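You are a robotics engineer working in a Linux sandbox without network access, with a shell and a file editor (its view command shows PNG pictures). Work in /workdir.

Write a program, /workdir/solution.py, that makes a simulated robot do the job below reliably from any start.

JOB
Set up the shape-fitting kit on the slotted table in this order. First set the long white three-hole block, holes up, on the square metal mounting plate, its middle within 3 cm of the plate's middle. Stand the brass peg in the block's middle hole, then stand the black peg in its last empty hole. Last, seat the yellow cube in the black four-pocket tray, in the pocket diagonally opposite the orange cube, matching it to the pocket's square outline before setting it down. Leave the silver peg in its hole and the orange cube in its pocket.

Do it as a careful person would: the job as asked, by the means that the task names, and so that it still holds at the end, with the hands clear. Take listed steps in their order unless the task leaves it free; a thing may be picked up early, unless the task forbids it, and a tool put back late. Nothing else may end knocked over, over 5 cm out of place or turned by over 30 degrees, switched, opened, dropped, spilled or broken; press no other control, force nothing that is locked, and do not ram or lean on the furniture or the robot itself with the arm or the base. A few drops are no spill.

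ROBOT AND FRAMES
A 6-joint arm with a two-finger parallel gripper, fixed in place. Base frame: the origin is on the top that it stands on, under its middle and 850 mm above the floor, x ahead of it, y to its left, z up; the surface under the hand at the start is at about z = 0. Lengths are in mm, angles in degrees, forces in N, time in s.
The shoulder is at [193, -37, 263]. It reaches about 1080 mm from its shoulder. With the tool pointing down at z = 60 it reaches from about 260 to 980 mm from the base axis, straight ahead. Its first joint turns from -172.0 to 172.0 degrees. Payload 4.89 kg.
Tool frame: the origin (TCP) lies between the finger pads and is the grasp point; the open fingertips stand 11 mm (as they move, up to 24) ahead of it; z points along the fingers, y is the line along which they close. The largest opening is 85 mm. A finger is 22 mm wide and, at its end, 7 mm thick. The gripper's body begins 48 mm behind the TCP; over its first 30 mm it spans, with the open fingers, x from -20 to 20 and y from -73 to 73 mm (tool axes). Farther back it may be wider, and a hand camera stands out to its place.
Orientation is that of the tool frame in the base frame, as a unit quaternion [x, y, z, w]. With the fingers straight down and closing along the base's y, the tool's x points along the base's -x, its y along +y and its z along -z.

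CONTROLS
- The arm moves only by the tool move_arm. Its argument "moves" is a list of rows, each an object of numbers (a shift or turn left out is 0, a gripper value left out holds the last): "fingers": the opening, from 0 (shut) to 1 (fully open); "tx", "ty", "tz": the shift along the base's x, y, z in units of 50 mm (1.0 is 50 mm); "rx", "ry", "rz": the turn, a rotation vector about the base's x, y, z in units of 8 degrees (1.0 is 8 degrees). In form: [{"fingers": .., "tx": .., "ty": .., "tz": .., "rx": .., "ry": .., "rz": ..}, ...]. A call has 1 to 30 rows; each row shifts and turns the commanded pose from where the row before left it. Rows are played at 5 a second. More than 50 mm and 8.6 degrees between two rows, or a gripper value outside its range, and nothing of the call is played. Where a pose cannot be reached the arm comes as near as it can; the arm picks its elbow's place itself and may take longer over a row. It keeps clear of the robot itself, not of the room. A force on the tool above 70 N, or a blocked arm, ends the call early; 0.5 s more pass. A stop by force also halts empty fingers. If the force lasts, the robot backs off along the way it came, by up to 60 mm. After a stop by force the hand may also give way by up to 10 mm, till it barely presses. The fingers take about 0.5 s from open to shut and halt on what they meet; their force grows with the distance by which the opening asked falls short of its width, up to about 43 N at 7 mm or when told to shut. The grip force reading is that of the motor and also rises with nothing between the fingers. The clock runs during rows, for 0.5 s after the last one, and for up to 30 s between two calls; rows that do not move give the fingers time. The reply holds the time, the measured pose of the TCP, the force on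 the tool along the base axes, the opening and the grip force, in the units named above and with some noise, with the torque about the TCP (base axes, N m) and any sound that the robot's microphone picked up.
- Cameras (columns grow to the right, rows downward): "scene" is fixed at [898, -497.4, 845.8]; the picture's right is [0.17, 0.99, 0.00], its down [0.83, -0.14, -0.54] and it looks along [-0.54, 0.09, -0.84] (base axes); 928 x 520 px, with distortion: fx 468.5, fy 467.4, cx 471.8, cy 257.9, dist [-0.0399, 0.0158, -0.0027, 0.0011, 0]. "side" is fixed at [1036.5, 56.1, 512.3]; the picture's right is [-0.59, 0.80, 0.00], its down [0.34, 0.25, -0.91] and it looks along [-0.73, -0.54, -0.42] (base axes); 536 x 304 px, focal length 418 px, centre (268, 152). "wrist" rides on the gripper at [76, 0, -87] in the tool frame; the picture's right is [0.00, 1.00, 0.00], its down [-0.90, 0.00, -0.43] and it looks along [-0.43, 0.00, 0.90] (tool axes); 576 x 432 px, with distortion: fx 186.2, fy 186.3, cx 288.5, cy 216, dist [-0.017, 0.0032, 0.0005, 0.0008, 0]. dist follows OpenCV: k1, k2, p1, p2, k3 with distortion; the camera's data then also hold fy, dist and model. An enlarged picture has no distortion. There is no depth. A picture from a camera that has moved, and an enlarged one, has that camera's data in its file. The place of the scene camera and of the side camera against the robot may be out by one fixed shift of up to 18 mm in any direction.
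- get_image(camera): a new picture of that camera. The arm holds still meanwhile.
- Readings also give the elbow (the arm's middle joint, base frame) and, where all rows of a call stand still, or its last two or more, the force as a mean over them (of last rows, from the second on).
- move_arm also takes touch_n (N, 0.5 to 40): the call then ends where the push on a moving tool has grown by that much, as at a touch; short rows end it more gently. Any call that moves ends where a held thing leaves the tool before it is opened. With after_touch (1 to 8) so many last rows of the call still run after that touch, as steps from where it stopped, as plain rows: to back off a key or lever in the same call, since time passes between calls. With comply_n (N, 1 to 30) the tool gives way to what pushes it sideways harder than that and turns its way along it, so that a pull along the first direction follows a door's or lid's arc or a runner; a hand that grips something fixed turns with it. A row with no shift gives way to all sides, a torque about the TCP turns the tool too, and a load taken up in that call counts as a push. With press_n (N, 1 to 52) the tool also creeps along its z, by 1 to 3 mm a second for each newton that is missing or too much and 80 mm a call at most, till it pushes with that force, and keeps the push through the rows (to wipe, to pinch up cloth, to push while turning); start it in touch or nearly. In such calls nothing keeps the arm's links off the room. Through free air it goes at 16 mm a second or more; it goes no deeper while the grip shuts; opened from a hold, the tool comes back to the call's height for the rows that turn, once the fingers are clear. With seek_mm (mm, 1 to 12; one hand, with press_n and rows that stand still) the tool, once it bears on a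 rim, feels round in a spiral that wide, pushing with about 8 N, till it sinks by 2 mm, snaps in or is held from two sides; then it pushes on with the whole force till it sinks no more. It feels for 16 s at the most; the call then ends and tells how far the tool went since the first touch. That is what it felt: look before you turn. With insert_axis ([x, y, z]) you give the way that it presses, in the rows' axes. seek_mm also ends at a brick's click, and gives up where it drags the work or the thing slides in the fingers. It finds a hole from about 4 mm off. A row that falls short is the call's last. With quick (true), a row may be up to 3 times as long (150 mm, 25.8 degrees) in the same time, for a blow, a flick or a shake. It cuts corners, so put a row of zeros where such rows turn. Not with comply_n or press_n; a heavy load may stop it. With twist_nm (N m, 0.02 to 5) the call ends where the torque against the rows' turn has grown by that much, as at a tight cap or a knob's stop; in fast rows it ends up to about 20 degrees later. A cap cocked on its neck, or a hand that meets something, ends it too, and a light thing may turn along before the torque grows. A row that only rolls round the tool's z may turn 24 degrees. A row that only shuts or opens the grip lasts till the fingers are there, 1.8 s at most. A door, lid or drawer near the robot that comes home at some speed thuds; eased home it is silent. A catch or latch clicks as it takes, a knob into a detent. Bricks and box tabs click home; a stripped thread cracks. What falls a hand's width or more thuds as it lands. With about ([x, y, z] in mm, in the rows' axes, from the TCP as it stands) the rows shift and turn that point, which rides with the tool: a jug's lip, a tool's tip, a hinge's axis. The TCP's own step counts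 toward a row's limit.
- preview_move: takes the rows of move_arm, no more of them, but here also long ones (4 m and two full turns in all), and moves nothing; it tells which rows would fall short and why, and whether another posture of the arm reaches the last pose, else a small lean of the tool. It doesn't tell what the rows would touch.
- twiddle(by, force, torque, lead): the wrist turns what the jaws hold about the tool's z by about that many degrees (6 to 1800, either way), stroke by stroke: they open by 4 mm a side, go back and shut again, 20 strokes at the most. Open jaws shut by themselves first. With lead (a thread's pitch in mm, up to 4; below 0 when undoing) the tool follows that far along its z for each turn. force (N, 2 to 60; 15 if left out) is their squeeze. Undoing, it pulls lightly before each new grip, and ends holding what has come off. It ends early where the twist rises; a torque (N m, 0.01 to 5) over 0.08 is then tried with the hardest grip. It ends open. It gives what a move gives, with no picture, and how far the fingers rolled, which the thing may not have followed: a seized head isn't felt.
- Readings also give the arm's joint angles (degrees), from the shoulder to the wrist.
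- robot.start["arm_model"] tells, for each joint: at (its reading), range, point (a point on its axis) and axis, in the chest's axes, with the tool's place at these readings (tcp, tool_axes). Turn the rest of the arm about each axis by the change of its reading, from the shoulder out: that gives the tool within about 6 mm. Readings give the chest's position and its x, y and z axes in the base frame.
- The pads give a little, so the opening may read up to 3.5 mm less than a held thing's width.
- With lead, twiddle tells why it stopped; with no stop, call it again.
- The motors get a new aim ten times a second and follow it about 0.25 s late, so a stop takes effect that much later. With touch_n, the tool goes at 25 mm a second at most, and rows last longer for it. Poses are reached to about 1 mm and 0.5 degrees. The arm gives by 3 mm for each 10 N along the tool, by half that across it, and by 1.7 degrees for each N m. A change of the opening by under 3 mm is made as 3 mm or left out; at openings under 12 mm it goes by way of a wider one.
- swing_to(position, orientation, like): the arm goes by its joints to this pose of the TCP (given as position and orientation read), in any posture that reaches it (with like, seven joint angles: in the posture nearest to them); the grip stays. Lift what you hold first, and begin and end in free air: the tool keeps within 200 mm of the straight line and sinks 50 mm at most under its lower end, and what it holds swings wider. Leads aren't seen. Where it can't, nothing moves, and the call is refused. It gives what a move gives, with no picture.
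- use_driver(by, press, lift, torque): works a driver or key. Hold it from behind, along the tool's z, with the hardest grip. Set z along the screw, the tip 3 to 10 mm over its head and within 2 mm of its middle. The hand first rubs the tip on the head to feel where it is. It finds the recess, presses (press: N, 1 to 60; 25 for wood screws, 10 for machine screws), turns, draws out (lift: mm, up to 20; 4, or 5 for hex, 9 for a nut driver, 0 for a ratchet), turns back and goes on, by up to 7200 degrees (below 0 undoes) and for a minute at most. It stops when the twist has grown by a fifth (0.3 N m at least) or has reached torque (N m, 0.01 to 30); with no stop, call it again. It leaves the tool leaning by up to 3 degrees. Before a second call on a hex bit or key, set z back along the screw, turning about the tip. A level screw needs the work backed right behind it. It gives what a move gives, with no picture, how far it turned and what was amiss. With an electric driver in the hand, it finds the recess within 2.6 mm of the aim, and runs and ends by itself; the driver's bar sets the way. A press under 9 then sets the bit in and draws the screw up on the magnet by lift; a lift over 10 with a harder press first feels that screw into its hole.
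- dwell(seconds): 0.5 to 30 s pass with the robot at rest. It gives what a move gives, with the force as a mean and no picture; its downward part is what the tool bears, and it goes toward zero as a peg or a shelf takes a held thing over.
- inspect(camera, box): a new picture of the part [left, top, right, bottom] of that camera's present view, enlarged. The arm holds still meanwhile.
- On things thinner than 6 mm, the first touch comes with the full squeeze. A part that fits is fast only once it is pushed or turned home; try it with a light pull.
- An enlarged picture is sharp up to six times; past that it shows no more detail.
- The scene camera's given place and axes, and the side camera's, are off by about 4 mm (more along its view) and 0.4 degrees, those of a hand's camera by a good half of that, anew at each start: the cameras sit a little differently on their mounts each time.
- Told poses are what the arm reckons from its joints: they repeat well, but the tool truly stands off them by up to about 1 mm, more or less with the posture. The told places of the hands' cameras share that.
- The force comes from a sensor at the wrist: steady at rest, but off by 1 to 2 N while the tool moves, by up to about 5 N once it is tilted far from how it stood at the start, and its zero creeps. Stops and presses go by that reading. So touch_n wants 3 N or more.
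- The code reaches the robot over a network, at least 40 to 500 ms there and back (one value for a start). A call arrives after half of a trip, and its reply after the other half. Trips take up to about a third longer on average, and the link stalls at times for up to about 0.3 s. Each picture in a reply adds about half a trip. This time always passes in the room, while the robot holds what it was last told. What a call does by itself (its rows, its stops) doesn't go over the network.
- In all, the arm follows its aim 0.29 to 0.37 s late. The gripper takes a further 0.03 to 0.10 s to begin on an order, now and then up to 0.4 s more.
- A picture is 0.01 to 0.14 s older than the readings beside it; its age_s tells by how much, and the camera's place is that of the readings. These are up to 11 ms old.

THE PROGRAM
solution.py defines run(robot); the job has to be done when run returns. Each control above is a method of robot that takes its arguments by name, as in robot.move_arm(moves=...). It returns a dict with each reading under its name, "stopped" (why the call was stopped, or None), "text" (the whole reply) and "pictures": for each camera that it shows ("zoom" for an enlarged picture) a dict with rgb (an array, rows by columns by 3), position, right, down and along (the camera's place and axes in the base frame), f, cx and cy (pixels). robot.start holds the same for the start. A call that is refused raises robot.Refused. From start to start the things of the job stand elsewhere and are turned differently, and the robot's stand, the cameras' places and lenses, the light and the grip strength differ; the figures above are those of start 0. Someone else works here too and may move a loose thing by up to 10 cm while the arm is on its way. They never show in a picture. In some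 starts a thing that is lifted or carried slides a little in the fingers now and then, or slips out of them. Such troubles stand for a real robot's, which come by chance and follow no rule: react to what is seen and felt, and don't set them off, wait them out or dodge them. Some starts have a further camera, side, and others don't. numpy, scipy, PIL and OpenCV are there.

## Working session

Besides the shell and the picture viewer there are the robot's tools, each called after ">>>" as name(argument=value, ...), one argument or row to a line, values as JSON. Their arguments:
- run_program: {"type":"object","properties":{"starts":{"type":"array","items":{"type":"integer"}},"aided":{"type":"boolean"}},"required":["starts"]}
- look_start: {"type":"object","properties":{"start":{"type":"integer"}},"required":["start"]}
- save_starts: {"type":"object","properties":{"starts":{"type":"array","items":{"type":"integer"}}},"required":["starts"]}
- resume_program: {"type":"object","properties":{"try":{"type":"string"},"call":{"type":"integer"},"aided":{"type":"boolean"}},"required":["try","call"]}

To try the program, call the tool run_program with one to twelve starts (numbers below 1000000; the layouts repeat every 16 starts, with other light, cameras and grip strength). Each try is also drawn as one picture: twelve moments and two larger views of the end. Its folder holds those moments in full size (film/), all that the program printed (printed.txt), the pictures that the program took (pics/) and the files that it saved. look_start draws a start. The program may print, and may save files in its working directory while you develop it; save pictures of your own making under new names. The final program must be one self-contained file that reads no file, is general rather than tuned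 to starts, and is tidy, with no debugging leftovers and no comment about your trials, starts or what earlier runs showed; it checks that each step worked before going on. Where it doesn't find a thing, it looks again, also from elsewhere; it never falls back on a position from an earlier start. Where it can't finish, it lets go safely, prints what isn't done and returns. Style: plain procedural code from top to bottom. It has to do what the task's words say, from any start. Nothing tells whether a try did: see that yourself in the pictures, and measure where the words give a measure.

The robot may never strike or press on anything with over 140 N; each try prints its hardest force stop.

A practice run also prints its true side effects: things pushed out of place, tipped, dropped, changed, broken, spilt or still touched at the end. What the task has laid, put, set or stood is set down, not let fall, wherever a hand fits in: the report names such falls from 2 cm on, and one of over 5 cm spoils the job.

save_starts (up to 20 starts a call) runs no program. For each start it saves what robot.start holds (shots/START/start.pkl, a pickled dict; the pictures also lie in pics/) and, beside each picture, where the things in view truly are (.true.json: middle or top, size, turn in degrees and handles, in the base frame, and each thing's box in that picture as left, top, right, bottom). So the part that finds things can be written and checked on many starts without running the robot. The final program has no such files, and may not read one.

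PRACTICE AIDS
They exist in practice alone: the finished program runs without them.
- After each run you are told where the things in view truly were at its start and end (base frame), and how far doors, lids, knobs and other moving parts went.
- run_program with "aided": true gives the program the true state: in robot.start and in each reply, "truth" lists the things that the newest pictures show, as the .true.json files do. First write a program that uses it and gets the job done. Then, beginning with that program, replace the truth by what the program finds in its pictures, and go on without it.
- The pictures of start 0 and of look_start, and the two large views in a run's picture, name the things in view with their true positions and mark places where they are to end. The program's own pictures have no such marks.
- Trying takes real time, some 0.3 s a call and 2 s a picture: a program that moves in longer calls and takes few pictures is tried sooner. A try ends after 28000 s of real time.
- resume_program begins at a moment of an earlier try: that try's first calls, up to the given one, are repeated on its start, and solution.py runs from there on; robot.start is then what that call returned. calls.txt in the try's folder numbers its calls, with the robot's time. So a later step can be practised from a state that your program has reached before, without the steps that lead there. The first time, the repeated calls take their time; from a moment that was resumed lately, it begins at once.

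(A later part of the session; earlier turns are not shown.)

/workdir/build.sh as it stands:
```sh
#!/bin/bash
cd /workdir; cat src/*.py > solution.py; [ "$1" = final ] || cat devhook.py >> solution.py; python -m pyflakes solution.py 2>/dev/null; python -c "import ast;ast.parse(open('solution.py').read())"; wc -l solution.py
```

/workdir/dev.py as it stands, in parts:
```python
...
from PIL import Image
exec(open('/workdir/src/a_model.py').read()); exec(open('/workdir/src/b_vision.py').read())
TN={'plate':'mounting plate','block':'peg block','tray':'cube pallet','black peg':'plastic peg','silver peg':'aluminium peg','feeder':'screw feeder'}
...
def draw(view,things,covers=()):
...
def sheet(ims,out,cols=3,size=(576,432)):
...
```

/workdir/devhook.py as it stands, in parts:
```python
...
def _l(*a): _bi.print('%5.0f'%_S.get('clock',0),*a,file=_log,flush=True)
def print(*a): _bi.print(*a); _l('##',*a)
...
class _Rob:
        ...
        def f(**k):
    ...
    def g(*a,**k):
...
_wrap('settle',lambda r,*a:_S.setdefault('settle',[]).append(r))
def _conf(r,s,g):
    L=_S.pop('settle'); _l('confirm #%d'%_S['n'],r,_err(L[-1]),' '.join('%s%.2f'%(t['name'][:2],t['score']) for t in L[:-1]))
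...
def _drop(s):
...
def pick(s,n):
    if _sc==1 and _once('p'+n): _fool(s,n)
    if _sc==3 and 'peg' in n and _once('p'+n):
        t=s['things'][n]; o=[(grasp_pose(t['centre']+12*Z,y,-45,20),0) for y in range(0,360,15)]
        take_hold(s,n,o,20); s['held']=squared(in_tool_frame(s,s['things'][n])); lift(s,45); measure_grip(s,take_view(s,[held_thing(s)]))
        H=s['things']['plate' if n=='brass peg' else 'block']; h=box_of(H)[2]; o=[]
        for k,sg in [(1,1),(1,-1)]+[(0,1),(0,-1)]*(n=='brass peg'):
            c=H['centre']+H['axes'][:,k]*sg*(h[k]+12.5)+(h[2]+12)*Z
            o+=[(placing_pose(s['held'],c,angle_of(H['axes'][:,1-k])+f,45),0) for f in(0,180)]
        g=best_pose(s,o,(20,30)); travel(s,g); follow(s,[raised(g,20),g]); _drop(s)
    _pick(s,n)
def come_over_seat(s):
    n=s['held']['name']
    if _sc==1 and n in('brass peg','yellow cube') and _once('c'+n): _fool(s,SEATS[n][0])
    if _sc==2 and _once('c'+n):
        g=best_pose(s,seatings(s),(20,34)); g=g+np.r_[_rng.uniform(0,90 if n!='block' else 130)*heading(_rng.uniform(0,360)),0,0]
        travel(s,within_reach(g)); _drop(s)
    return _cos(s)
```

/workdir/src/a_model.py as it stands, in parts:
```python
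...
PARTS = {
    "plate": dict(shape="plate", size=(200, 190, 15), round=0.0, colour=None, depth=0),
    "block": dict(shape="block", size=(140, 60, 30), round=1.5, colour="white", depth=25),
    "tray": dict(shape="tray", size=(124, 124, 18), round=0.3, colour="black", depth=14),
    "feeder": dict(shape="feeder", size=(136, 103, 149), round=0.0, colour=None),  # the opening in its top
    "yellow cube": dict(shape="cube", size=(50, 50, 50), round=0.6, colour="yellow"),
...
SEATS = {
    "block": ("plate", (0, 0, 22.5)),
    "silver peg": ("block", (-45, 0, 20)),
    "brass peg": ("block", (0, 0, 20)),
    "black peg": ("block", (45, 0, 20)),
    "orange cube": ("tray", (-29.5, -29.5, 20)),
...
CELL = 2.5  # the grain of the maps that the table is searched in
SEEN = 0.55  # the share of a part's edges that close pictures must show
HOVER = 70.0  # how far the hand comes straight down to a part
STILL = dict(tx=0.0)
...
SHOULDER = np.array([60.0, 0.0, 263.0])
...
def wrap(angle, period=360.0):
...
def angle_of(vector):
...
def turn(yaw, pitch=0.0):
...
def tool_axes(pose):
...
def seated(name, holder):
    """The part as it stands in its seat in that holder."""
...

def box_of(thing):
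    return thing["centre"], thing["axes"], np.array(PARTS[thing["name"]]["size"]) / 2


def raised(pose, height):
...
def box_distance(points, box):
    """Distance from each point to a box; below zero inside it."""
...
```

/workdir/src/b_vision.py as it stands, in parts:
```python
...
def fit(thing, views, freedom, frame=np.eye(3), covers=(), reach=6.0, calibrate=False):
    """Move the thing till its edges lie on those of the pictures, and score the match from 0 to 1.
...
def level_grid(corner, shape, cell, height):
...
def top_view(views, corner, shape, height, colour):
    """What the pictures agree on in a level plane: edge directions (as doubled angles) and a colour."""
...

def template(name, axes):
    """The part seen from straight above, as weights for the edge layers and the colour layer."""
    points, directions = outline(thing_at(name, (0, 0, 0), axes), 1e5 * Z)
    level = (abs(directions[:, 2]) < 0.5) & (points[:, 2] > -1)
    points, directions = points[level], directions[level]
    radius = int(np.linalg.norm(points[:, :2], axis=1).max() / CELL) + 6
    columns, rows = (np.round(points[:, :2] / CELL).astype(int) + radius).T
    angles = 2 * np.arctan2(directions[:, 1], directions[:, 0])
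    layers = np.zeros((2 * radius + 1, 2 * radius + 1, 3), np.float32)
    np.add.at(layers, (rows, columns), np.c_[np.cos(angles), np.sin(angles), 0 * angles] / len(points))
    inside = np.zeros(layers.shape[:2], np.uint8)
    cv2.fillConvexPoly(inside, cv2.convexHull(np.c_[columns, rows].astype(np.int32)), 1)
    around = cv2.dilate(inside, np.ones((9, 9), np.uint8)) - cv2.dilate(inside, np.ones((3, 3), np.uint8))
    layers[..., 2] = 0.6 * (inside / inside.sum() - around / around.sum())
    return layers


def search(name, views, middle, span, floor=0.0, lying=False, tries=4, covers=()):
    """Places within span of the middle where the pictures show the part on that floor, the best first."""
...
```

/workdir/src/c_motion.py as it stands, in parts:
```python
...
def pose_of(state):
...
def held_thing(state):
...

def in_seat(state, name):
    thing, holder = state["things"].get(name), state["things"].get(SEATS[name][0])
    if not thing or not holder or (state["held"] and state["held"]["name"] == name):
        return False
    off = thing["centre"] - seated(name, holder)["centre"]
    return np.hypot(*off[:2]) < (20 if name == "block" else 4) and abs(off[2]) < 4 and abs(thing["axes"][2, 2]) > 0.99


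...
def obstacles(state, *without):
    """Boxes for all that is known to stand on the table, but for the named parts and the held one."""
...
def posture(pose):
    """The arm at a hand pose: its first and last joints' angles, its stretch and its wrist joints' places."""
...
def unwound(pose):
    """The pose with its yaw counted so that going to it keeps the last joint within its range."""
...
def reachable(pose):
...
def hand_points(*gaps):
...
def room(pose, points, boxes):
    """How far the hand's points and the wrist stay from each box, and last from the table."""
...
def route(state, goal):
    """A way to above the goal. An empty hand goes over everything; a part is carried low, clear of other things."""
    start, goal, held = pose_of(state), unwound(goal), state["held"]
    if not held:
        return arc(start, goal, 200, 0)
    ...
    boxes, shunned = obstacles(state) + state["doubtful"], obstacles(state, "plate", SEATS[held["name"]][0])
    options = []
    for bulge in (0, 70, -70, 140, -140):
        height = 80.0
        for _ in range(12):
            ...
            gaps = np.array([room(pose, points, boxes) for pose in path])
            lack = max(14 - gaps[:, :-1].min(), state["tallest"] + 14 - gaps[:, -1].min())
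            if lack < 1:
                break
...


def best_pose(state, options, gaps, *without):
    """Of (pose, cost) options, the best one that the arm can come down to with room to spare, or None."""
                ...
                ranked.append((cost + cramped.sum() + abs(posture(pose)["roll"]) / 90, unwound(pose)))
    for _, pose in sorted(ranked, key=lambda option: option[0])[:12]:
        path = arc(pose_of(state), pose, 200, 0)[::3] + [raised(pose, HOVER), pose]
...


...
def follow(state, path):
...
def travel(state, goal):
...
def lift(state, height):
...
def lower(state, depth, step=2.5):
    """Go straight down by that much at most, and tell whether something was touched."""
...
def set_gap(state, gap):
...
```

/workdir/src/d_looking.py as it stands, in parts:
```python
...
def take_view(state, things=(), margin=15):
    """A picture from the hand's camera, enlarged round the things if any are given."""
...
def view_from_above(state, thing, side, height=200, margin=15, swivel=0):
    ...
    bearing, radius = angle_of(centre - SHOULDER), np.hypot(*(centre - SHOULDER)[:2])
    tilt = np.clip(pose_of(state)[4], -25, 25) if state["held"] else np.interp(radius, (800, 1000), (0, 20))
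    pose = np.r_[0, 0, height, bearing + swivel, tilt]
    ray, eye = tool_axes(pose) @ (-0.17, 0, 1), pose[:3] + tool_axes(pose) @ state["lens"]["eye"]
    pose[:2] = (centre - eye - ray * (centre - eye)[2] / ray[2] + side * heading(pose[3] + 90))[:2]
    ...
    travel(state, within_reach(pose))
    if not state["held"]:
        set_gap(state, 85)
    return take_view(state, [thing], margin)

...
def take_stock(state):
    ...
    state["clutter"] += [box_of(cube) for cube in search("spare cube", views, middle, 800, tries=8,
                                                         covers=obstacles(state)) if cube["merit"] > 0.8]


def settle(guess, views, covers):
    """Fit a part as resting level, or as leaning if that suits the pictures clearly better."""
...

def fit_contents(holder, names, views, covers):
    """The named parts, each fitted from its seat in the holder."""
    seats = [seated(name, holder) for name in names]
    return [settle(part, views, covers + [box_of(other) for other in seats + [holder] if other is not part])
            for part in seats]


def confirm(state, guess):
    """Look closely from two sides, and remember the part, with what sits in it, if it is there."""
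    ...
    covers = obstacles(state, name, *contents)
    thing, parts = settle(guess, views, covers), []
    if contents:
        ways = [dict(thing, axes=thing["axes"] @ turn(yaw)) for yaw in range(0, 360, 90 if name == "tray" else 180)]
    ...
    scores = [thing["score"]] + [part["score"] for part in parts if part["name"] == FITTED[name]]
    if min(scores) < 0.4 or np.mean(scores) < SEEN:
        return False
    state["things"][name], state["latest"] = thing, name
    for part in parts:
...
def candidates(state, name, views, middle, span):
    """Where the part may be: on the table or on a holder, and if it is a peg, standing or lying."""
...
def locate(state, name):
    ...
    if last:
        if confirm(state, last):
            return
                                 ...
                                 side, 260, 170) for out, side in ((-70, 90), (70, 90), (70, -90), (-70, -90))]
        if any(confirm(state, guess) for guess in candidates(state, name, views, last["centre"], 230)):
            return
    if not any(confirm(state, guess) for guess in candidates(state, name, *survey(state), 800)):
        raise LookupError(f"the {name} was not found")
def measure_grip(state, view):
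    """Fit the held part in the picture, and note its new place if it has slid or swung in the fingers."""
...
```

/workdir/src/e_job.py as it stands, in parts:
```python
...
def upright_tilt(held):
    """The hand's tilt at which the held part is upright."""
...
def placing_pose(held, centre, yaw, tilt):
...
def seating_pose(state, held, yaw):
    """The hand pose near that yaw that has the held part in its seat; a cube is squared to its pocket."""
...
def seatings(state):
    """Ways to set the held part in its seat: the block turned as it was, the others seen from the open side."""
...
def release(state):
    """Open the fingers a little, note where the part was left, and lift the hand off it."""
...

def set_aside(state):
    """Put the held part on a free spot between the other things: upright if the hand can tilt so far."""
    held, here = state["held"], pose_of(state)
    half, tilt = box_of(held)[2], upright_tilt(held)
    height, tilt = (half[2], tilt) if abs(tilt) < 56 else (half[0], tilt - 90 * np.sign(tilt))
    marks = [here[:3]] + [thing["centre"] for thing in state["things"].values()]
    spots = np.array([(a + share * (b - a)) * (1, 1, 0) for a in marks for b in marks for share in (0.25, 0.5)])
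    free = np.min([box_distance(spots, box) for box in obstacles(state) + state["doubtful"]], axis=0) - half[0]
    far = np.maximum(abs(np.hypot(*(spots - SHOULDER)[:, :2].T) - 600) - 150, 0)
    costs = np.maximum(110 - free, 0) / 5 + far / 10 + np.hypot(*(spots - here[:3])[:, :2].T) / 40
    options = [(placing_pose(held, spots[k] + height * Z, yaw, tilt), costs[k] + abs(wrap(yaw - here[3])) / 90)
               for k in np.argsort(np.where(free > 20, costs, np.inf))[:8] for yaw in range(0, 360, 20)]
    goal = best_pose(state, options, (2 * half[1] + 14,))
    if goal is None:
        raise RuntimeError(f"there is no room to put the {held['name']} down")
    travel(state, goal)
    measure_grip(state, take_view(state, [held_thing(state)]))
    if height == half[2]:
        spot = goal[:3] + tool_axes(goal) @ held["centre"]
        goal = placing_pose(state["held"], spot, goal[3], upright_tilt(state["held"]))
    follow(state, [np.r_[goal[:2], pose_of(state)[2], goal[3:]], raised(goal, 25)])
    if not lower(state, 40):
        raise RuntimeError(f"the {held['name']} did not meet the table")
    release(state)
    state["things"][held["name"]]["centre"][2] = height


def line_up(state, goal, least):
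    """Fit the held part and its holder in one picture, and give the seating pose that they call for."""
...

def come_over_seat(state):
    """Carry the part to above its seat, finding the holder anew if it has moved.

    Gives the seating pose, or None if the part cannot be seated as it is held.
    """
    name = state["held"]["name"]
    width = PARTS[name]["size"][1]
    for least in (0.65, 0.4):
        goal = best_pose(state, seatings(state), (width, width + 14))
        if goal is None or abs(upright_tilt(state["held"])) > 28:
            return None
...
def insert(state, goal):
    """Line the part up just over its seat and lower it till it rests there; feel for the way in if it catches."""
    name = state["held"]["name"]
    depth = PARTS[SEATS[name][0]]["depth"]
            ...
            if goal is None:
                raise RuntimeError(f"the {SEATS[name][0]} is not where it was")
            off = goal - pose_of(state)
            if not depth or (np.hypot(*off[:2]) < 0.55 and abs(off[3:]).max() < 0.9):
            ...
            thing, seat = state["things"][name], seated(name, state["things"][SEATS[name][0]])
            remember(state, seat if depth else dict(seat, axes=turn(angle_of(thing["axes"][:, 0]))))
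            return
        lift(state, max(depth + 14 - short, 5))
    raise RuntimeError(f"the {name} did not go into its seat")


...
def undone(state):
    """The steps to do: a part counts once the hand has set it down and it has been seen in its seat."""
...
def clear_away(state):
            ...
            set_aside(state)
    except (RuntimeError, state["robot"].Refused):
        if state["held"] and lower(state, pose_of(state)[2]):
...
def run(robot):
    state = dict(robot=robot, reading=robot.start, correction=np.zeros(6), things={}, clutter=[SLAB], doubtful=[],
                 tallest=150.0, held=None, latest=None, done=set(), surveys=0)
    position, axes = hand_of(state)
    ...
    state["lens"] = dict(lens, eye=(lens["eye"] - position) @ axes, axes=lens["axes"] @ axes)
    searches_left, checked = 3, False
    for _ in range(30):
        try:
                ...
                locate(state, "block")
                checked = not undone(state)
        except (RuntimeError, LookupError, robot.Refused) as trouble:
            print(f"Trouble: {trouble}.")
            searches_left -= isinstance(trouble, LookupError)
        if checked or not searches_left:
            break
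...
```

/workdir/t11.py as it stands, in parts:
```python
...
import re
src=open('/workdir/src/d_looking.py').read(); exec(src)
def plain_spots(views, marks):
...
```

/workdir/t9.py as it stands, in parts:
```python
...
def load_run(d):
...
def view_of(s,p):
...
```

View /workdir/pics/f.png

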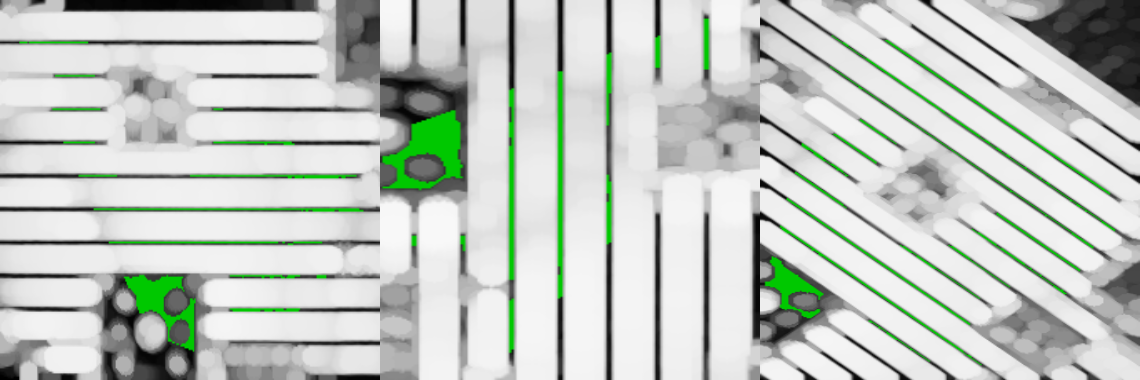

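```bash
cd /workdir && python - <<'EOF'
import re
def sub(f,a,b):
    s=open(f).read(); assert s.count(a)==1,(f,a,s.count(a)); open(f,'w').write(s.replace(a,b))
def subfn(f,name,new):
    s=open(f).read(); m=re.search(r'^def %s\(.*?(?=\n\n\n|\Z)'%name,s,re.S|re.M); assert m,name
    open(f,'w').write(s[:m.start()]+new.strip('\n')+s[m.end():])
A,B,C,D,E='src/a_model.py','src/b_vision.py','src/c_motion.py','src/d_looking.py','src/e_job.py'
sub(A,'SEEN = 0.55  # the share of a part\'s edges that close pictures must show\n','')
sub(A,'''def box_of(thing):
''','''def sits_in(thing, holder):
    off = thing["centre"] - seated(thing["name"], holder)["centre"]
    return (np.hypot(*off[:2]) < (20 if holder["name"] == "plate" else 4) and abs(off[2]) < 4
            and abs(thing["axes"][2, 2]) > 0.99)


def lowest_point(thing):
    part, up = PARTS[thing["name"]], abs(thing["axes"][2])
    if part["shape"] == "peg":
        up = np.array([np.hypot(up[0], up[1]), 0, up[2]])
    return thing["centre"][2] - up @ part["size"] / 2


def box_of(thing):
''')
subfn(C,'in_seat','''
def in_seat(state, name):
    thing, holder = state["things"].get(name), state["things"].get(SEATS[name][0])
    return bool(thing and holder and not (state["held"] and state["held"]["name"] == name) and sits_in(thing, holder))
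''')
sub(C,'key=lambda option: option[0])[:12]:','key=lambda option: option[0]):')
sub(C,'''    options = []
    for bulge in (0, 70, -70, 140, -140):
''','''    unseen, options = state["tallest"] if np.linalg.norm(goal[:2] - start[:2]) > 100 else 12.0, []
    for bulge in (0, 70, -70, 140, -140) if unseen > 12 else (0,):
''')
sub(C,'state["tallest"] + 14 - gaps','unseen + 14 - gaps')
sub(B,'''def template(name, axes):
''','''def bare_spots(views, marks):
    """Places among the marks where the pictures show bare table, with no slot or other edge close by."""
    corner, shape = marks.min(0), 4 * (1 + (np.ptp(marks, axis=0) / (4 * CELL)).astype(int))
    edges = np.linalg.norm(top_view(views, corner, shape, 0.0, None)[..., :2], axis=-1)
    edges = cv2.dilate(edges, cv2.getStructuringElement(cv2.MORPH_ELLIPSE, (9, 9)))
    among = cv2.fillConvexPoly(np.zeros_like(edges), cv2.convexHull(((marks - corner) / CELL).astype(np.int32)), 1)
    return level_grid(corner, shape, CELL, 0.0)[(among > 0) & (edges < max(0.2, np.percentile(edges, 10)))][::5]


def template(name, axes):
''')
sub(D,'''    tilt = np.clip(pose_of(state)[4], -25, 25) if state["held"] else np.interp(radius, (800, 1000), (0, 20))
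    pose = np.r_[0, 0, height, bearing + swivel, tilt]
''','''    pose = np.r_[0, 0, height, bearing + swivel, np.interp(radius, (800, 1000), (0, 20))]
''')
sub(D,'''    if not state["held"]:
        set_gap(state, 85)
''','''    set_gap(state, 85)
''')
sub(D,'''                                                         covers=obstacles(state)) if cube["merit"] > 0.8]
''','''                                                         covers=obstacles(state)) if cube["merit"] > 0.8]
    marks = [middle[:2]] + [thing["centre"][:2] for thing in state["things"].values()]
    state["spots"] = bare_spots(views, np.array(marks))
''')
subfn(D,'settle','''
def settle(guess, views, covers, nudges=(0.0,)):
    """Fit a part as resting level, or as leaning if that suits the pictures clearly better."""
    level = max((fit(dict(guess, centre=guess["centre"] + nudge), views, (6, 6, 0, 0, 0, 6), covers=covers)
                 for nudge in nudges), key=lambda thing: thing["score"])
    leaning = fit(level, views, (4, 4, 6, 8, 8, 4), covers=covers)
    return leaning if leaning["score"] > level["score"] + 0.1 and lowest_point(leaning) > -3 else level
''')
subfn(D,'fit_contents','''
def fit_contents(holder, names, views, covers):
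    """The named parts, each fitted from its seat in the holder; one that is out of its seat scores nothing."""
    seats = [seated(name, holder) for name in names]
    parts = [settle(seat, views, covers + [box_of(other) for other in seats + [holder] if other is not seat])
             for seat in seats]
    return [dict(part, score=part["score"] * sits_in(part, holder)) for part in parts]
''')
sub(D,'def confirm(state, guess):','def confirm(state, guess, least):')
sub(D,'''    thing, parts = settle(guess, views, covers), []
''','''    thing, parts = settle(guess, views, covers, (0 * X, 4 * X, -4 * X, 4 * Y, -4 * Y)), []
''')
sub(D,'np.mean(scores) < SEEN','max(scores) < least')
sub(D,'confirm(state, last):','confirm(state, last, 0.65):')
sub(D,'any(confirm(state, guess) for guess in candidates(state, name, views','any(confirm(state, guess, 0.6) for guess in candidates(state, name, views')
sub(D,'any(confirm(state, guess) for guess in candidates(state, name, *survey','any(confirm(state, guess, 0.55) for guess in candidates(state, name, *survey')
subfn(E,'set_aside','''
def set_aside(state):
    """Put the held part on bare table near where it was taken from: upright if the hand can tilt so far."""
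    held, spots, here = state["held"], state["spots"], pose_of(state)
    half, tilt = box_of(held)[2], upright_tilt(held)
    height, tilt = (half[2], tilt) if abs(tilt) < 56 else (half[0], tilt - 90 * np.sign(tilt))
    free = np.min([box_distance(spots, box) for box in obstacles(state) + state["doubtful"]], axis=0) - half[0]
    awkward = np.maximum(abs(np.hypot(*(spots - SHOULDER)[:, :2].T) - 600) - 200, 0)
    away = np.hypot(*(spots - state["things"][held["name"]]["centre"])[:, :2].T)
    costs = np.maximum(80 - free, 0) / 3 + awkward / 5 + away / 10
    options = [(placing_pose(held, spots[k] + height * Z, yaw, tilt), costs[k] + abs(wrap(yaw - here[3])) / 30)
               for k in np.argsort(costs)[:150:10] if free[k] > 15 for yaw in range(0, 360, 20)]
    goal = best_pose(state, options, (2 * half[1] + 14,))
    if goal is None:
        raise LookupError(f"no place was found to put the {held['name']} down")
    spot = goal[:3] + tool_axes(goal) @ held["centre"]
    travel(state, goal)
    held = measure_grip(state, take_view(state, [held_thing(state)]))
    goal = placing_pose(held, spot, goal[3], upright_tilt(held) if height == half[2] else goal[4])
    follow(state, [np.r_[goal[:2], pose_of(state)[2], goal[3:]]])
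    if not lower(state, pose_of(state)[2] - goal[2] + 8) or pose_of(state)[2] > goal[2] + 8:
        state["doubtful"].append((spot * (1, 1, 0), np.eye(3), half))
        lift(state, 30)
        raise RuntimeError(f"the {held['name']} did not come to rest on the table")
    release(state)
    state["things"][held["name"]]["centre"][2] = height
''')
subfn(E,'come_over_seat','''
def come_over_seat(state):
    """Carry the part to above its seat. Gives the seating pose, or None if the grip or the holder do not allow it."""
    width = PARTS[state["held"]["name"]]["size"][1]
    goal = best_pose(state, seatings(state) if abs(upright_tilt(state["held"])) < 28 else [], (width, width + 14))
    if goal is None:
        return None
    travel(state, goal)
    return line_up(state, goal, 0.6)
''')
sub(E,'''    """Line the part up just over its seat and lower it till it rests there; feel for the way in if it catches."""
''','''    """Line the part up just over its seat and lower it, feeling for the way in if it catches. Tell if it went in."""
''')
sub(E,'''                raise RuntimeError(f"the {SEATS[name][0]} is not where it was")
''','''                return False
''')
sub(E,'''axes=turn(angle_of(thing["axes"][:, 0]))))
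            return
''','''axes=turn(angle_of(thing["axes"][:, 0]))))
            return True
''')
sub(E,'''    raise RuntimeError(f"the {name} did not go into its seat")
''','''    return False
''')
sub(E,'''    if goal is None:
        set_aside(state)
        return
    insert(state, goal)
''','''    if goal is None or not insert(state, goal):
        set_aside(state)
        print(f"The {name} was put down, to be taken afresh.")
        return
''')
sub(E,'tallest=150.0, held=None,','tallest=150.0, spots=None, held=None,')
sub(E,'''    except (RuntimeError, state["robot"].Refused):''','''    except (RuntimeError, LookupError, state["robot"].Refused):''')
sub(E,'''    searches_left, checked = 3, False
    for _ in range(30):''','''    misses, checked = 0, False
    for _ in range(60):''')
sub(E,'''                checked = not undone(state)
''','''                checked = not undone(state)
            misses = 0
''')
sub(E,'searches_left -= isinstance(trouble, LookupError)','misses += isinstance(trouble, LookupError)')
sub(E,'if checked or not searches_left:','if checked or misses == 3:')
H='devhook.py'
sub(H,"def _conf(r,s,g):","def _conf(r,s,g,least):")
sub(H,"g=best_pose(s,seatings(s),(20,34)); g=g+","g=seating_pose(s,s['held'],pose_of(s)[3]) if abs(upright_tilt(s['held']))<28 else pose_of(s); g=g+")
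sub(H,"g=best_pose(s,o,(20,30)); travel(s,g); follow(s,[raised(g,20),g]); _drop(s)",
 "o=[q for q,_ in o if reachable(q)]; g=unwound(max(o,key=lambda q:room(q,hand_points(20,30),obstacles(s)).min()-abs(posture(q)['roll'])/1000)); _l('@@ lay',g,room(g,hand_points(20,30),obstacles(s)).min())\n        travel(s,g); follow(s,[raised(g,20),g]); _drop(s)")
sub(H,"(h[k]+12.5)+(h[2]+12)*Z","(h[k]+12.5)+(h[2]+14)*Z+(30*H['axes'][:,0] if n=='black peg' else 0)")
sub(H,"+16)/85","+10)/85")
EOF
./build.sh; awk 'length>120{print FILENAME": "FNR}' src/*.py; sed -n '/^def route/,/^def best_pose/p' src/c_motion.py
```

```text
1214 solution.py
def route(state, goal):
    """A way to above the goal. An empty hand goes over everything; a part is carried low, clear of other things."""
    start, goal, held = pose_of(state), unwound(goal), state["held"]
    if not held:
        return arc(start, goal, 200, 0)
    half = box_of(held)[2]
    points = np.vstack([hand_points(2 * half[1]), held["centre"] + surface_points(-half, half) @ held["axes"].T])
    boxes, shunned = obstacles(state) + state["doubtful"], obstacles(state, "plate", SEATS[held["name"]][0])
    unseen, options = state["tallest"] if np.linalg.norm(goal[:2] - start[:2]) > 100 else 12.0, []
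    for bulge in (0, 70, -70, 140, -140) if unseen > 12 else (0,):
        height = 80.0
        for _ in range(12):
            path = arc(start, goal, height, bulge)
            gaps = np.array([room(pose, points, boxes) for pose in path])
            lack = max(14 - gaps[:, :-1].min(), unseen + 14 - gaps[:, -1].min())
            if lack < 1:
                break
            height += lack + 1
        near = sum(np.maximum(70 - box_distance(np.array(path)[:, :3] * (1, 1, 0), box), 0).sum() for box in shunned)
        options.append((height + abs(bulge) / 4 + near / 5, path))
    return min(options, key=lambda option: option[0])[1]


def best_pose(state, options, gaps, *without):
```

>>> run_program(
  starts=[1000,2001,2003,2004,3001,3003],
  aided=true,
)

```text
start 1000: the program ran to its end; ended at 598 s after 383 calls; force stops 0; side effects: none; picture: runs/011_start1000/film.png
truly, at the start (base frame, mm): peg block middle [337.0, -231.0, 15.0], turned 90.0 degrees; mounting plate top [165.0, -551.0, 15.0], turned 90.0 degrees; brass peg middle [275.0, -200.0, 30.0], turned 90.0 degrees; peg block's middle hole top [337.0, -231.0, 5.0], turned 90.0 degrees; plastic peg middle [597.0, -476.0, 30.0], turned 131.0 degrees; peg block's right hole top [337.0, -186.0, 5.0], turned 90.0 degrees; yellow cube middle [625.0, -584.0, 25.0], turned 102.0 degrees; pallet's back right pocket top [466.0, -520.0, 4.0], turned 90.0 degrees; feeder power switch middle [521.0, -191.0, 115.0], turned to -12.0 degrees (shut -12.0, open 12.0); socket screw middle [560.0, -176.0, 104.0], turned 173.0 degrees; hopper lid middle [603.0, -171.0, 148.0], turned to -0.0 degrees (shut 0.0, open 110.0); aluminium peg middle [337.0, -276.0, 35.0], turned 90.0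 degrees; socket screw middle [604.0, -201.0, 104.0], turned 95.0 degrees; socket screw middle [595.0, -147.0, 104.0], turned 125.0 degrees; feeder cord middle [505.0, -70.0, 14.0]; screw feeder middle [620.0, -171.0, 75.0], turned 90.0 degrees
truly, at the end (base frame, mm): peg block middle [163.0, -557.0, 30.0], turned 86.0 degrees; mounting plate top [165.0, -551.0, 15.0], turned 90.0 degrees; brass peg middle [163.0, -557.0, 50.0], turned 65.0 degrees; peg block's middle hole top [163.0, -557.0, 20.0], turned 86.0 degrees; plastic peg middle [166.0, -513.0, 50.0], turned 82.0 degrees; peg block's right hole top [166.0, -513.0, 20.0], turned 86.0 degrees; yellow cube middle [466.0, -520.0, 29.0], turned 90.0 degrees; pallet's back right pocket top [466.0, -520.0, 4.0], turned 90.0 degrees; aluminium peg middle [161.0, -601.0, 50.0], turned 85.0 degrees; red cube middle [152.0, -824.0, 25.0], turned 68.0 degrees; cube pallet middle [495.0, -550.0, 9.0], turned 90.0 degrees; orange cube middle [525.0, -579.0, 29.0], turned 90.0 degrees
truly, parts that move: feeder power switch turns from -12 (shut) to 12 (open) degrees: -12 at the start, -12 to -12 on the way, -12 at the end; hopper lid turns from 0 (shut) to 110 (open) degrees: -0 at the start, -0 to -0 on the way, -0 at the end; emergency stop button slides from 0 (shut) to 5 (open) mm: 0 at the start, 0 to 0 on the way, 0 at the end; pendant power button slides from 0 (shut) to 2 (open) mm: -0 at the start, -0 to -0 on the way, -0 at the end
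Trouble: the block is not where it was.
The block is in place.
Trouble: the brass peg is not where it was.
The brass peg was put down, to be taken afresh.
The brass peg is in place.
Trouble: no way was found to take hold of the black peg.
The black peg is in place.
Trouble: the yellow cube is not where it was.
The yellow cube was put down, to be taken afresh.
The yellow cube is in place.
The kit is set up.

start 2001: the program ran to its end; ended at 661 s after 367 calls; force stops 0; side effects: none; picture: runs/011_start2001/film.png
truly, at the start (base frame, mm): peg block middle [437.0, -161.0, 15.0], turned 90.0 degrees; mounting plate top [215.0, -551.0, 15.0], turned 90.0 degrees; brass peg middle [325.0, -200.0, 30.0], turned 90.0 degrees; peg block's middle hole top [437.0, -161.0, 5.0], turned 90.0 degrees; plastic peg middle [558.0, -310.0, 30.0], turned -71.0 degrees; peg block's right hole top [437.0, -116.0, 5.0], turned 90.0 degrees; yellow cube middle [651.0, -635.0, 25.0], turned -2.0 degrees; pallet's back right pocket top [516.0, -520.0, 4.0], turned 90.0 degrees; hopper lid middle [653.0, -171.0, 148.0], turned to -0.0 degrees (shut 0.0, open 110.0); feeder cord middle [555.0, -70.0, 14.0]; socket screw middle [645.0, -147.0, 104.0], turned 125.0 degrees; feeder power switch middle [571.0, -191.0, 115.0], turned to -12.0 degrees (shut -12.0, open 12.0); socket screw middle [610.0, -176.0, 104.0], turned 173.0 degrees; feeder plug middle [702.0, -60.0, 29.0], turned 90.0 degrees; socket screw middle [654.0, -201.0, 104.0], turned 95.0 degrees; screw feeder middle [670.0, -171.0, 75.0], turned 90.0 degrees
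truly, at the end (base frame, mm): peg block middle [215.0, -551.0, 30.0], turned 105.0 degrees; mounting plate top [215.0, -551.0, 15.0], turned 90.0 degrees; brass peg middle [214.0, -551.0, 50.0], turned -89.0 degrees; peg block's middle hole top [215.0, -551.0, 20.0], turned 105.0 degrees; plastic peg middle [203.0, -508.0, 50.0], turned -74.0 degrees; peg block's right hole top [203.0, -507.0, 20.0], turned 105.0 degrees; yellow cube middle [515.0, -520.0, 29.0], turned 0.0 degrees; pallet's back right pocket top [516.0, -520.0, 4.0], turned 90.0 degrees; aluminium peg middle [226.0, -594.0, 50.0], turned 93.0 degrees; red cube middle [202.0, -824.0, 25.0], turned 68.0 degrees; cube pallet middle [545.0, -550.0, 9.0], turned 90.0 degrees; orange cube middle [575.0, -579.0, 29.0], turned 90.0 degrees
truly, parts that move: hopper lid turns from 0 (shut) to 110 (open) degrees: -0 at the start, -0 to -0 on the way, -0 at the end; feeder power switch turns from -12 (shut) to 12 (open) degrees: -12 at the start, -12 to -12 on the way, -12 at the end
Trouble: the block slipped out of the fingers.
The block is in place.
Trouble: the brass peg slipped out of the fingers.
The brass peg was put down, to be taken afresh.
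The brass peg was put down, to be taken afresh.
The brass peg is in place.
Trouble: the black peg slipped out of the fingers.
The black peg is in place.
Trouble: the yellow cube slipped out of the fingers.
The yellow cube is in place.
The kit is set up.

start 2003: the program ran to its end; ended at 597 s after 314 calls; force stops 0; side effects: none; picture: runs/011_start2003/film.png
truly, at the start (base frame, mm): peg block middle [586.0, 99.0, 15.0], turned 135.0 degrees; mounting plate top [542.0, -238.0, 15.0], turned 135.0 degrees; brass peg middle [371.0, 88.0, 30.0], turned 135.0 degrees; peg block's middle hole top [586.0, 99.0, 5.0], turned 135.0 degrees; plastic peg middle [486.0, 139.0, 30.0], turned -107.0 degrees; peg block's right hole top [555.0, 131.0, 5.0], turned 135.0 degrees; yellow cube middle [1033.0, -114.0, 25.0], turned -159.0 degrees; pallet's back right pocket top [733.0, -4.0, 4.0], turned 135.0 degrees; feeder power switch middle [539.0, 268.0, 115.0], turned to -12.0 degrees (shut -12.0, open 12.0); hopper lid middle [583.0, 340.0, 148.0], turned to -0.0 degrees (shut 0.0, open 110.0); socket screw middle [556.0, 306.0, 104.0], turned -142.0 degrees; socket screw middle [560.0, 352.0, 104.0], turned 170.0 degrees; socket screw middle [605.0, 320.0, 104.0], turned 140.0 degrees; feeder cord middle [442.0, 343.0, 14.0]; screw feeder middle [595.0, 353.0, 75.0], turned 135.0 degrees; feeder plug middle [539.0, 454.0, 29.0], turned 135.0 degrees
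truly, at the end (base frame, mm): peg block middle [542.0, -238.0, 30.0], turned 139.0 degrees; mounting plate top [542.0, -238.0, 15.0], turned 135.0 degrees; brass peg middle [542.0, -238.0, 50.0], turned 47.0 degrees; peg block's middle hole top [542.0, -238.0, 20.0], turned 139.0 degrees; plastic peg middle [508.0, -208.0, 50.0], turned -117.0 degrees; peg block's right hole top [508.0, -209.0, 20.0], turned 139.0 degrees; yellow cube middle [734.0, -4.0, 29.0], turned -45.0 degrees; pallet's back right pocket top [733.0, -4.0, 4.0], turned 135.0 degrees; aluminium peg middle [575.0, -267.0, 50.0], turned 162.0 degrees; cube pallet middle [774.0, -4.0, 9.0], turned 135.0 degrees; red cube middle [725.0, -440.0, 25.0], turned 113.0 degrees; orange cube middle [816.0, -4.0, 29.0], turned 135.0 degrees
truly, parts that move: feeder power switch turns from -12 (shut) to 12 (open) degrees: -12 at the start, -12 to -12 on the way, -12 at the end; hopper lid turns from 0 (shut) to 110 (open) degrees: -0 at the start, -0 to -0 on the way, -0 at the end; pendant power button slides from 0 (shut) to 2 (open) mm: -0 at the start, -0 to -0 on the way, -0 at the end; emergency stop button slides from 0 (shut) to 5 (open) mm: 0 at the start, 0 to 0 on the way, 0 at the end
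Trouble: the block slipped out of the fingers.
The block is in place.
Trouble: the brass peg slipped out of the fingers.
The brass peg was put down, to be taken afresh.
The brass peg is in place.
Trouble: the black peg slipped out of the fingers.
The black peg is in place.
Trouble: the yellow cube slipped out of the fingers.
The yellow cube is in place.
The kit is set up.

start 2004: the program ran to its end; ended at 1291 s after 762 calls; force stops 0; side effects: none; picture: runs/011_start2004/film.png
truly, at the start (base frame, mm): peg block middle [541.0, -150.0, 15.0], turned 0.0 degrees; mounting plate top [348.0, -215.0, 15.0], turned 0.0 degrees; brass peg middle [700.0, -325.0, 30.0], turned 0.0 degrees; peg block's middle hole top [541.0, -150.0, 5.0], turned 0.0 degrees; plastic peg middle [758.0, -439.0, 30.0], turned -18.0 degrees; peg block's right hole top [586.0, -150.0, 5.0], turned 0.0 degrees; yellow cube middle [77.0, -714.0, 25.0], turned 23.0 degrees; pallet's back right pocket top [379.0, -516.0, 4.0], turned 0.0 degrees; cube pallet middle [350.0, -545.0, 9.0], turned 0.0 degrees; orange cube middle [320.0, -575.0, 29.0], turned 0.0 degrees; aluminium peg middle [496.0, -150.0, 35.0], turned 0.0 degrees; feeder power switch middle [708.0, -571.0, 115.0], turned to -12.0 degrees (shut -12.0, open 12.0); socket screw middle [724.0, -610.0, 104.0], turned 83.0 degrees; socket screw middle [699.0, -654.0, 104.0], turned 5.0 degrees; hopper lid middle [728.0, -653.0, 148.0], turned to -0.0 degrees (shut 0.0, open 110.0); socket screw middle [753.0, -645.0, 104.0], turned 35.0 degrees
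truly, at the end (base frame, mm): peg block middle [349.0, -214.0, 30.0], turned -8.0 degrees; mounting plate top [348.0, -215.0, 15.0], turned 0.0 degrees; brass peg middle [350.0, -214.0, 50.0], turned -111.0 degrees; peg block's middle hole top [349.0, -214.0, 20.0], turned -8.0 degrees; plastic peg middle [394.0, -220.0, 50.0], turned 154.0 degrees; peg block's right hole top [394.0, -220.0, 20.0], turned -8.0 degrees; yellow cube middle [388.0, -518.0, 36.0], turned 0.0 degrees; pallet's back right pocket top [389.0, -519.0, 4.0], turned -1.0 degrees; orange cube middle [329.0, -576.0, 29.0], turned -1.0 degrees; cube pallet middle [359.0, -548.0, 9.0], turned -1.0 degrees; feeder power switch middle [708.0, -571.0, 115.0], turned to -12.0 degrees (shut -12.0, open 12.0); socket screw middle [699.0, -654.0, 104.0], turned 5.0 degrees; hopper lid middle [728.0, -653.0, 148.0], turned to -0.0 degrees (shut 0.0, open 110.0); socket screw middle [724.0, -610.0, 104.0], turned 83.0 degrees; socket screw middle [753.0, -645.0, 104.0], turned 35.0 degrees; aluminium peg middle [304.0, -208.0, 50.0], turned -6.0 degrees
truly, parts that move: feeder power switch turns from -12 (shut) to 12 (open) degrees: -12 at the start, -12 to -12 on the way, -12 at the end; hopper lid turns from 0 (shut) to 110 (open) degrees: -0 at the start, -0 to -0 on the way, -0 at the end; emergency stop button slides from 0 (shut) to 5 (open) mm: 0 at the start, 0 to 0 on the way, 0 at the end; pendant power button slides from 0 (shut) to 2 (open) mm: -0 at the start, -0 to -0 on the way, -0 at the end
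Trouble: the block slipped out of the fingers.
The block is in place.
Trouble: the brass peg slipped out of the fingers.
The brass peg is in place.
Trouble: the black peg slipped out of the fingers.
The black peg is in place.
Trouble: the yellow cube slipped out of the fingers.
Trouble: the fingers did not close on the yellow cube.
Trouble: the fingers did not close on the yellow cube.
Trouble: the fingers did not close on the yellow cube.
Trouble: the fingers did not close on the yellow cube.
Trouble: the fingers did not close on the yellow cube.
Trouble: the fingers did not close on the yellow cube.
Trouble: the fingers did not close on the yellow cube.
Trouble: the fingers did not close on the yellow cube.
The yellow cube is not in place yet.
Trouble: the yellow cube was not found.
Trouble: the yellow cube was not found.
Trouble: the yellow cube was not found.
Not done: yellow cube.

start 3001: the program ran to its end; ended at 864 s after 413 calls; force stops 0; side effects: none; picture: runs/011_start3001/film.png
truly, at the start (base frame, mm): peg block middle [463.0, -171.0, 15.0], turned 0.0 degrees; mounting plate top [248.0, -215.0, 15.0], turned 0.0 degrees; brass peg middle [600.0, -325.0, 30.0], turned 0.0 degrees; peg block's middle hole top [463.0, -171.0, 5.0], turned 0.0 degrees; plastic peg middle [653.0, -459.0, 30.0], turned 74.0 degrees; peg block's right hole top [508.0, -171.0, 5.0], turned 0.0 degrees; yellow cube middle [68.0, -861.0, 25.0], turned -138.0 degrees; pallet's back right pocket top [279.0, -516.0, 4.0], turned 0.0 degrees; aluminium peg middle [418.0, -171.0, 35.0], turned 0.0 degrees
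truly, at the end (base frame, mm): peg block middle [249.0, -215.0, 30.0], turned 0.0 degrees; mounting plate top [248.0, -215.0, 15.0], turned 0.0 degrees; brass peg middle [248.0, -215.0, 50.0], turned -81.0 degrees; peg block's middle hole top [249.0, -215.0, 20.0], turned 0.0 degrees; plastic peg middle [294.0, -216.0, 50.0], turned 144.0 degrees; peg block's right hole top [294.0, -215.0, 20.0], turned 0.0 degrees; yellow cube middle [280.0, -516.0, 29.0], turned -90.0 degrees; pallet's back right pocket top [280.0, -516.0, 4.0], turned 0.0 degrees; aluminium peg middle [204.0, -215.0, 50.0], turned 0.0 degrees; red cube middle [-24.0, -202.0, 25.0], turned -22.0 degrees
truly, parts that move: feeder power switch turns from -12 (shut) to 12 (open) degrees: -12 at the start, -12 to -12 on the way, -12 at the end; hopper lid turns from 0 (shut) to 110 (open) degrees: -0 at the start, -0 to -0 on the way, -0 at the end; pendant power button slides from 0 (shut) to 2 (open) mm: -0 at the start, -0 to -0 on the way, -0 at the end; emergency stop button slides from 0 (shut) to 5 (open) mm: 0 at the start, 0 to 0 on the way, 0 at the end
The block is in place.
Trouble: the brass peg slipped out of the fingers.
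The brass peg was put down, to be taken afresh.
The brass peg is in place.
Trouble: the black peg slipped out of the fingers.
The black peg was put down, to be taken afresh.
The black peg was put down, to be taken afresh.
The black peg is in place.
The yellow cube is in place.
The kit is set up.

start 3003: the program ran to its end; ended at 667 s after 390 calls; force stops 0; side effects: none; picture: runs/011_start3003/film.png
truly, at the start (base frame, mm): peg block middle [229.0, -272.0, 15.0], turned 90.0 degrees; mounting plate top [215.0, -551.0, 15.0], turned 90.0 degrees; brass peg middle [325.0, -200.0, 30.0], turned 90.0 degrees; peg block's middle hole top [229.0, -272.0, 5.0], turned 90.0 degrees; plastic peg middle [308.0, -326.0, 30.0], turned 179.0 degrees; peg block's right hole top [229.0, -227.0, 5.0], turned 90.0 degrees; yellow cube middle [604.0, -753.0, 25.0], turned 93.0 degrees; pallet's back right pocket top [516.0, -520.0, 4.0], turned 90.0 degrees; hopper lid middle [653.0, -171.0, 148.0], turned to -0.0 degrees (shut 0.0, open 110.0); feeder power switch middle [571.0, -191.0, 115.0], turned to -12.0 degrees (shut -12.0, open 12.0); socket screw middle [610.0, -176.0, 104.0], turned 173.0 degrees; socket screw middle [645.0, -147.0, 104.0], turned 125.0 degrees; socket screw middle [654.0, -201.0, 104.0], turned 95.0 degrees; screw feeder middle [670.0, -171.0, 75.0], turned 90.0 degrees; feeder cord middle [555.0, -70.0, 14.0]; feeder plug middle [702.0, -60.0, 29.0], turned 90.0 degrees
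truly, at the end (base frame, mm): peg block middle [217.0, -552.0, 30.0], turned 90.0 degrees; mounting plate top [215.0, -551.0, 15.0], turned 90.0 degrees; brass peg middle [217.0, -553.0, 50.0], turned -46.0 degrees; peg block's middle hole top [217.0, -552.0, 20.0], turned 90.0 degrees; plastic peg middle [216.0, -507.0, 50.0], turned 150.0 degrees; peg block's right hole top [217.0, -507.0, 20.0], turned 90.0 degrees; yellow cube middle [516.0, -521.0, 29.0], turned 89.0 degrees; pallet's back right pocket top [516.0, -520.0, 4.0], turned 90.0 degrees; aluminium peg middle [217.0, -597.0, 50.0], turned 90.0 degrees; cube pallet middle [545.0, -550.0, 9.0], turned 90.0 degrees; red cube middle [202.0, -824.0, 25.0], turned 68.0 degrees; orange cube middle [575.0, -579.0, 29.0], turned 90.0 degrees
truly, parts that move: hopper lid turns from 0 (shut) to 110 (open) degrees: -0 at the start, -0 to -0 on the way, -0 at the end; feeder power switch turns from -12 (shut) to 12 (open) degrees: -12 at the start, -12 to -12 on the way, -12 at the end; pendant power button slides from 0 (shut) to 2 (open) mm: -0 at the start, -0 to -0 on the way, -0 at the end; emergency stop button slides from 0 (shut) to 5 (open) mm: 0 at the start, 0 to 0 on the way, 0 at the end
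The block is in place.
Trouble: the brass peg slipped out of the fingers.
Trouble: the brass peg is not where it was.
The brass peg was put down, to be taken afresh.
The brass peg is in place.
Trouble: the black peg slipped out of the fingers.
The black peg was put down, to be taken afresh.
The black peg was put down, to be taken afresh.
The black peg is in place.
The yellow cube is in place.
The kit is set up.
```

```bash
cd /workdir
awk '/@@ drop/{n++} n>=4' runs/011_start2004/log.txt | grep -vE "search|True tray" | cut -c1-140 | awk 'NR<=13 || (NR>=52 && NR<=76)'; python - <<'EOF'
exec(open('/workdir/t9.py').read())
S,P=load_run('/workdir/runs/011_start2004')
import re
L=open('/workdir/runs/011_start2004/log.txt').read().split('@@ drop')[-1]
n=[int(x) for x in re.findall(r'confirm #(\d+) \w+ yellow',L)]; g=[int(x) for x in re.findall(r'grip #(\d+)',L)]; a=[int(x) for x in re.findall(r'again #(\d+)',L)]
want=[n[1]-1,n[1],a[1],g[0],g[-1],g[-1]+2]; print(want)
sheet([draw(view_of(s,p),[]) for s,p in zip(S,P) if s['n'] in want],'/workdir/pics/f.png',3,(380,285))
EOF
```

```text
  443 @@ drop at [ 330.  -532.3  117.5  -90.2   -0.6]
  451 ## Trouble: the yellow cube slipped out of the fingers.
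  464 confirm #82 False yellow cube [ 327.7 -521.    37.2] y-83 up0.90 s0.30 ERR [-0.3 -6.   0.2] tilt90 
  482 confirm #88 False yellow cube [ 315.1 -515.1   43. ] y-1 up1.00 s0.34 ERR [-12.9  -0.1   6. ] tilt90 
  488 confirm #90 False yellow cube [ 337.4 -515.1   43.9] y1 up0.99 s0.39 ERR [ 9.4 -0.1  6.9] tilt90 
  588 confirm #120 True yellow cube [ 328.2 -515.9   37.7] y1 up0.91 s0.98 ERR [ 0.2 -0.9  0.7] tilt90 
  588  pose [ 328.2 -515.9   54.4  -89.3    0. ] 15.7
  594  again #121 yellow cube [ 328.  -516.    37.7] y1 up0.91 s0.99 ERR [-0.  -1.   0.7] tilt90
  600  lower False [ 328.7 -516.8   54.3  -89.2   -0. ] [-0.5, -0.5, -1.0]
  600  again #122 yellow cube [ 328.3 -515.8   37.7] y1 up0.91 s0.97 ERR [ 0.3 -0.8  0.7] tilt90
  602    SHORT [ 328.7 -516.8   54.3] [327.8, -517.2, 57.9] clock: 601.5 position: [327.8, -517.2, 57.9] orientation: [0.702, 0.712, 0.002, 
  604 ## Trouble: the fingers did not close on the yellow cube.
  607    SHORT [ 302.3 -603.9  200. ] [303.4, -602.8, 196.0] clock: 606.9 position: [303.4, -602.8, 196.0] orientation: [0.513, 0.858, -0.00
  779  lower False [ 324.8 -519.6   53.   -91.9    0.2] [0.1, -0.5, -0.9]
  779  again #158 yellow cube [ 325.  -519.4   35.7] y-2 up0.95 s0.83 ERR [-0.  -1.4  0.7] tilt90
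  783 ## Trouble: the fingers did not close on the yellow cube.
  797 confirm #162 True yellow cube [ 325.1 -517.7   35.7] y-1 up0.95 s0.87 ERR [ 0.1 -0.7  0.7] tilt90 
  797  pose [ 325.1 -517.7   52.4  -91.3    0. ] 13.7
  803  again #163 yellow cube [ 325.4 -517.7   35.7] y-1 up0.95 s0.99 ERR [ 0.4 -0.7  0.7] tilt90
  809  lower False [ 325.6 -518.2   51.8  -91.8   -0. ] [0.6, -0.3, -1.1]
  809  again #164 yellow cube [ 325.3 -517.7   35.7] y-1 up0.95 s0.92 ERR [ 0.3 -0.7  0.7] tilt90
  813 ## Trouble: the fingers did not close on the yellow cube.
  817    SHORT [ 310.  -606.7  200. ] [310.4, -606.5, 196.8] clock: 816.7 position: [310.4, -606.5, 196.8] orientation: [0.511, 0.86, -0.002
  827 confirm #168 True yellow cube [ 326.3 -517.7   35.7] y-1 up0.95 s0.98 ERR [ 0.3 -0.7  0.7] tilt90 
  827  pose [ 326.3 -517.7   52.4  -91.2    0. ] 13.7
  833  again #169 yellow cube [ 326.  -517.7   35.7] y-1 up0.95 s0.97 ERR [ 0.  -0.7  0.7] tilt90
  839  lower False [ 326.1 -518.1   52.5  -91.5   -0.1] [-0.1, -0.3, -0.9]
  839  again #170 yellow cube [ 326.1 -517.3   35.7] y-2 up0.95 s0.97 ERR [ 0.1 -0.3  0.7] tilt90
  842  grip #171 [ 1.5  0.1 18.2] tilt -0.7 yellow cube [ 326.4 -515.9   79.2] y-92 up1.00 s0.63 ERR [-0.6  0.1  4.2] tilt90 F 43.2
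  842  pose [ 388.4 -521.8   47.1  -91.1   -0.7] 8.3
  842  route z108
  846  grip #172 [ 1.1  0.  19.9] tilt -0.6 yellow cube [ 388.  -520.6   88.2] y-91 up1.00 s0.63 ERR [-1.   0.4  2.2] tilt89 F 42.6
  846  line [  1.3   0.4 -59.2   0.1   0. ] tray [ 359.1 -549.1    9. ] y-1 up1.00 s0.92 ERR [ 0.1 -1.1 -0. ] tilt0
  849  grip #173 [ 1.2  0.1 20.4] tilt -0.7 yellow cube [ 389.2 -519.9   56.8] y-92 up1.00 s0.56 ERR [-0.8  0.1  1.8] tilt89 F 43.1
  849  line [ -0.1  -0.1 -27.8   0.4  -0.1] tray [ 358.9 -548.9    9. ] y-1 up1.00 s0.86 ERR [-0.1 -0.9 -0. ] tilt0
  852    stop [388.9, -521.4, 62.5] [-0.3, -1.0, -0.5] stopped in row 9: the force on the tool changed by as much as was aske
  852  lower True [ 388.9 -521.4   62.5  -91.1   -0.7] [-0.3, -1.0, -0.5]
  857  grip #174 [ 3.9 -1.  24.7] tilt 7.9 yellow cube [ 388.  -516.8   53.5] y-91 up0.99 s0.61 ERR [-2.   3.2 -2.5] tilt89 F 42.6
[87, 88, 122, 171, 177, 179]
```

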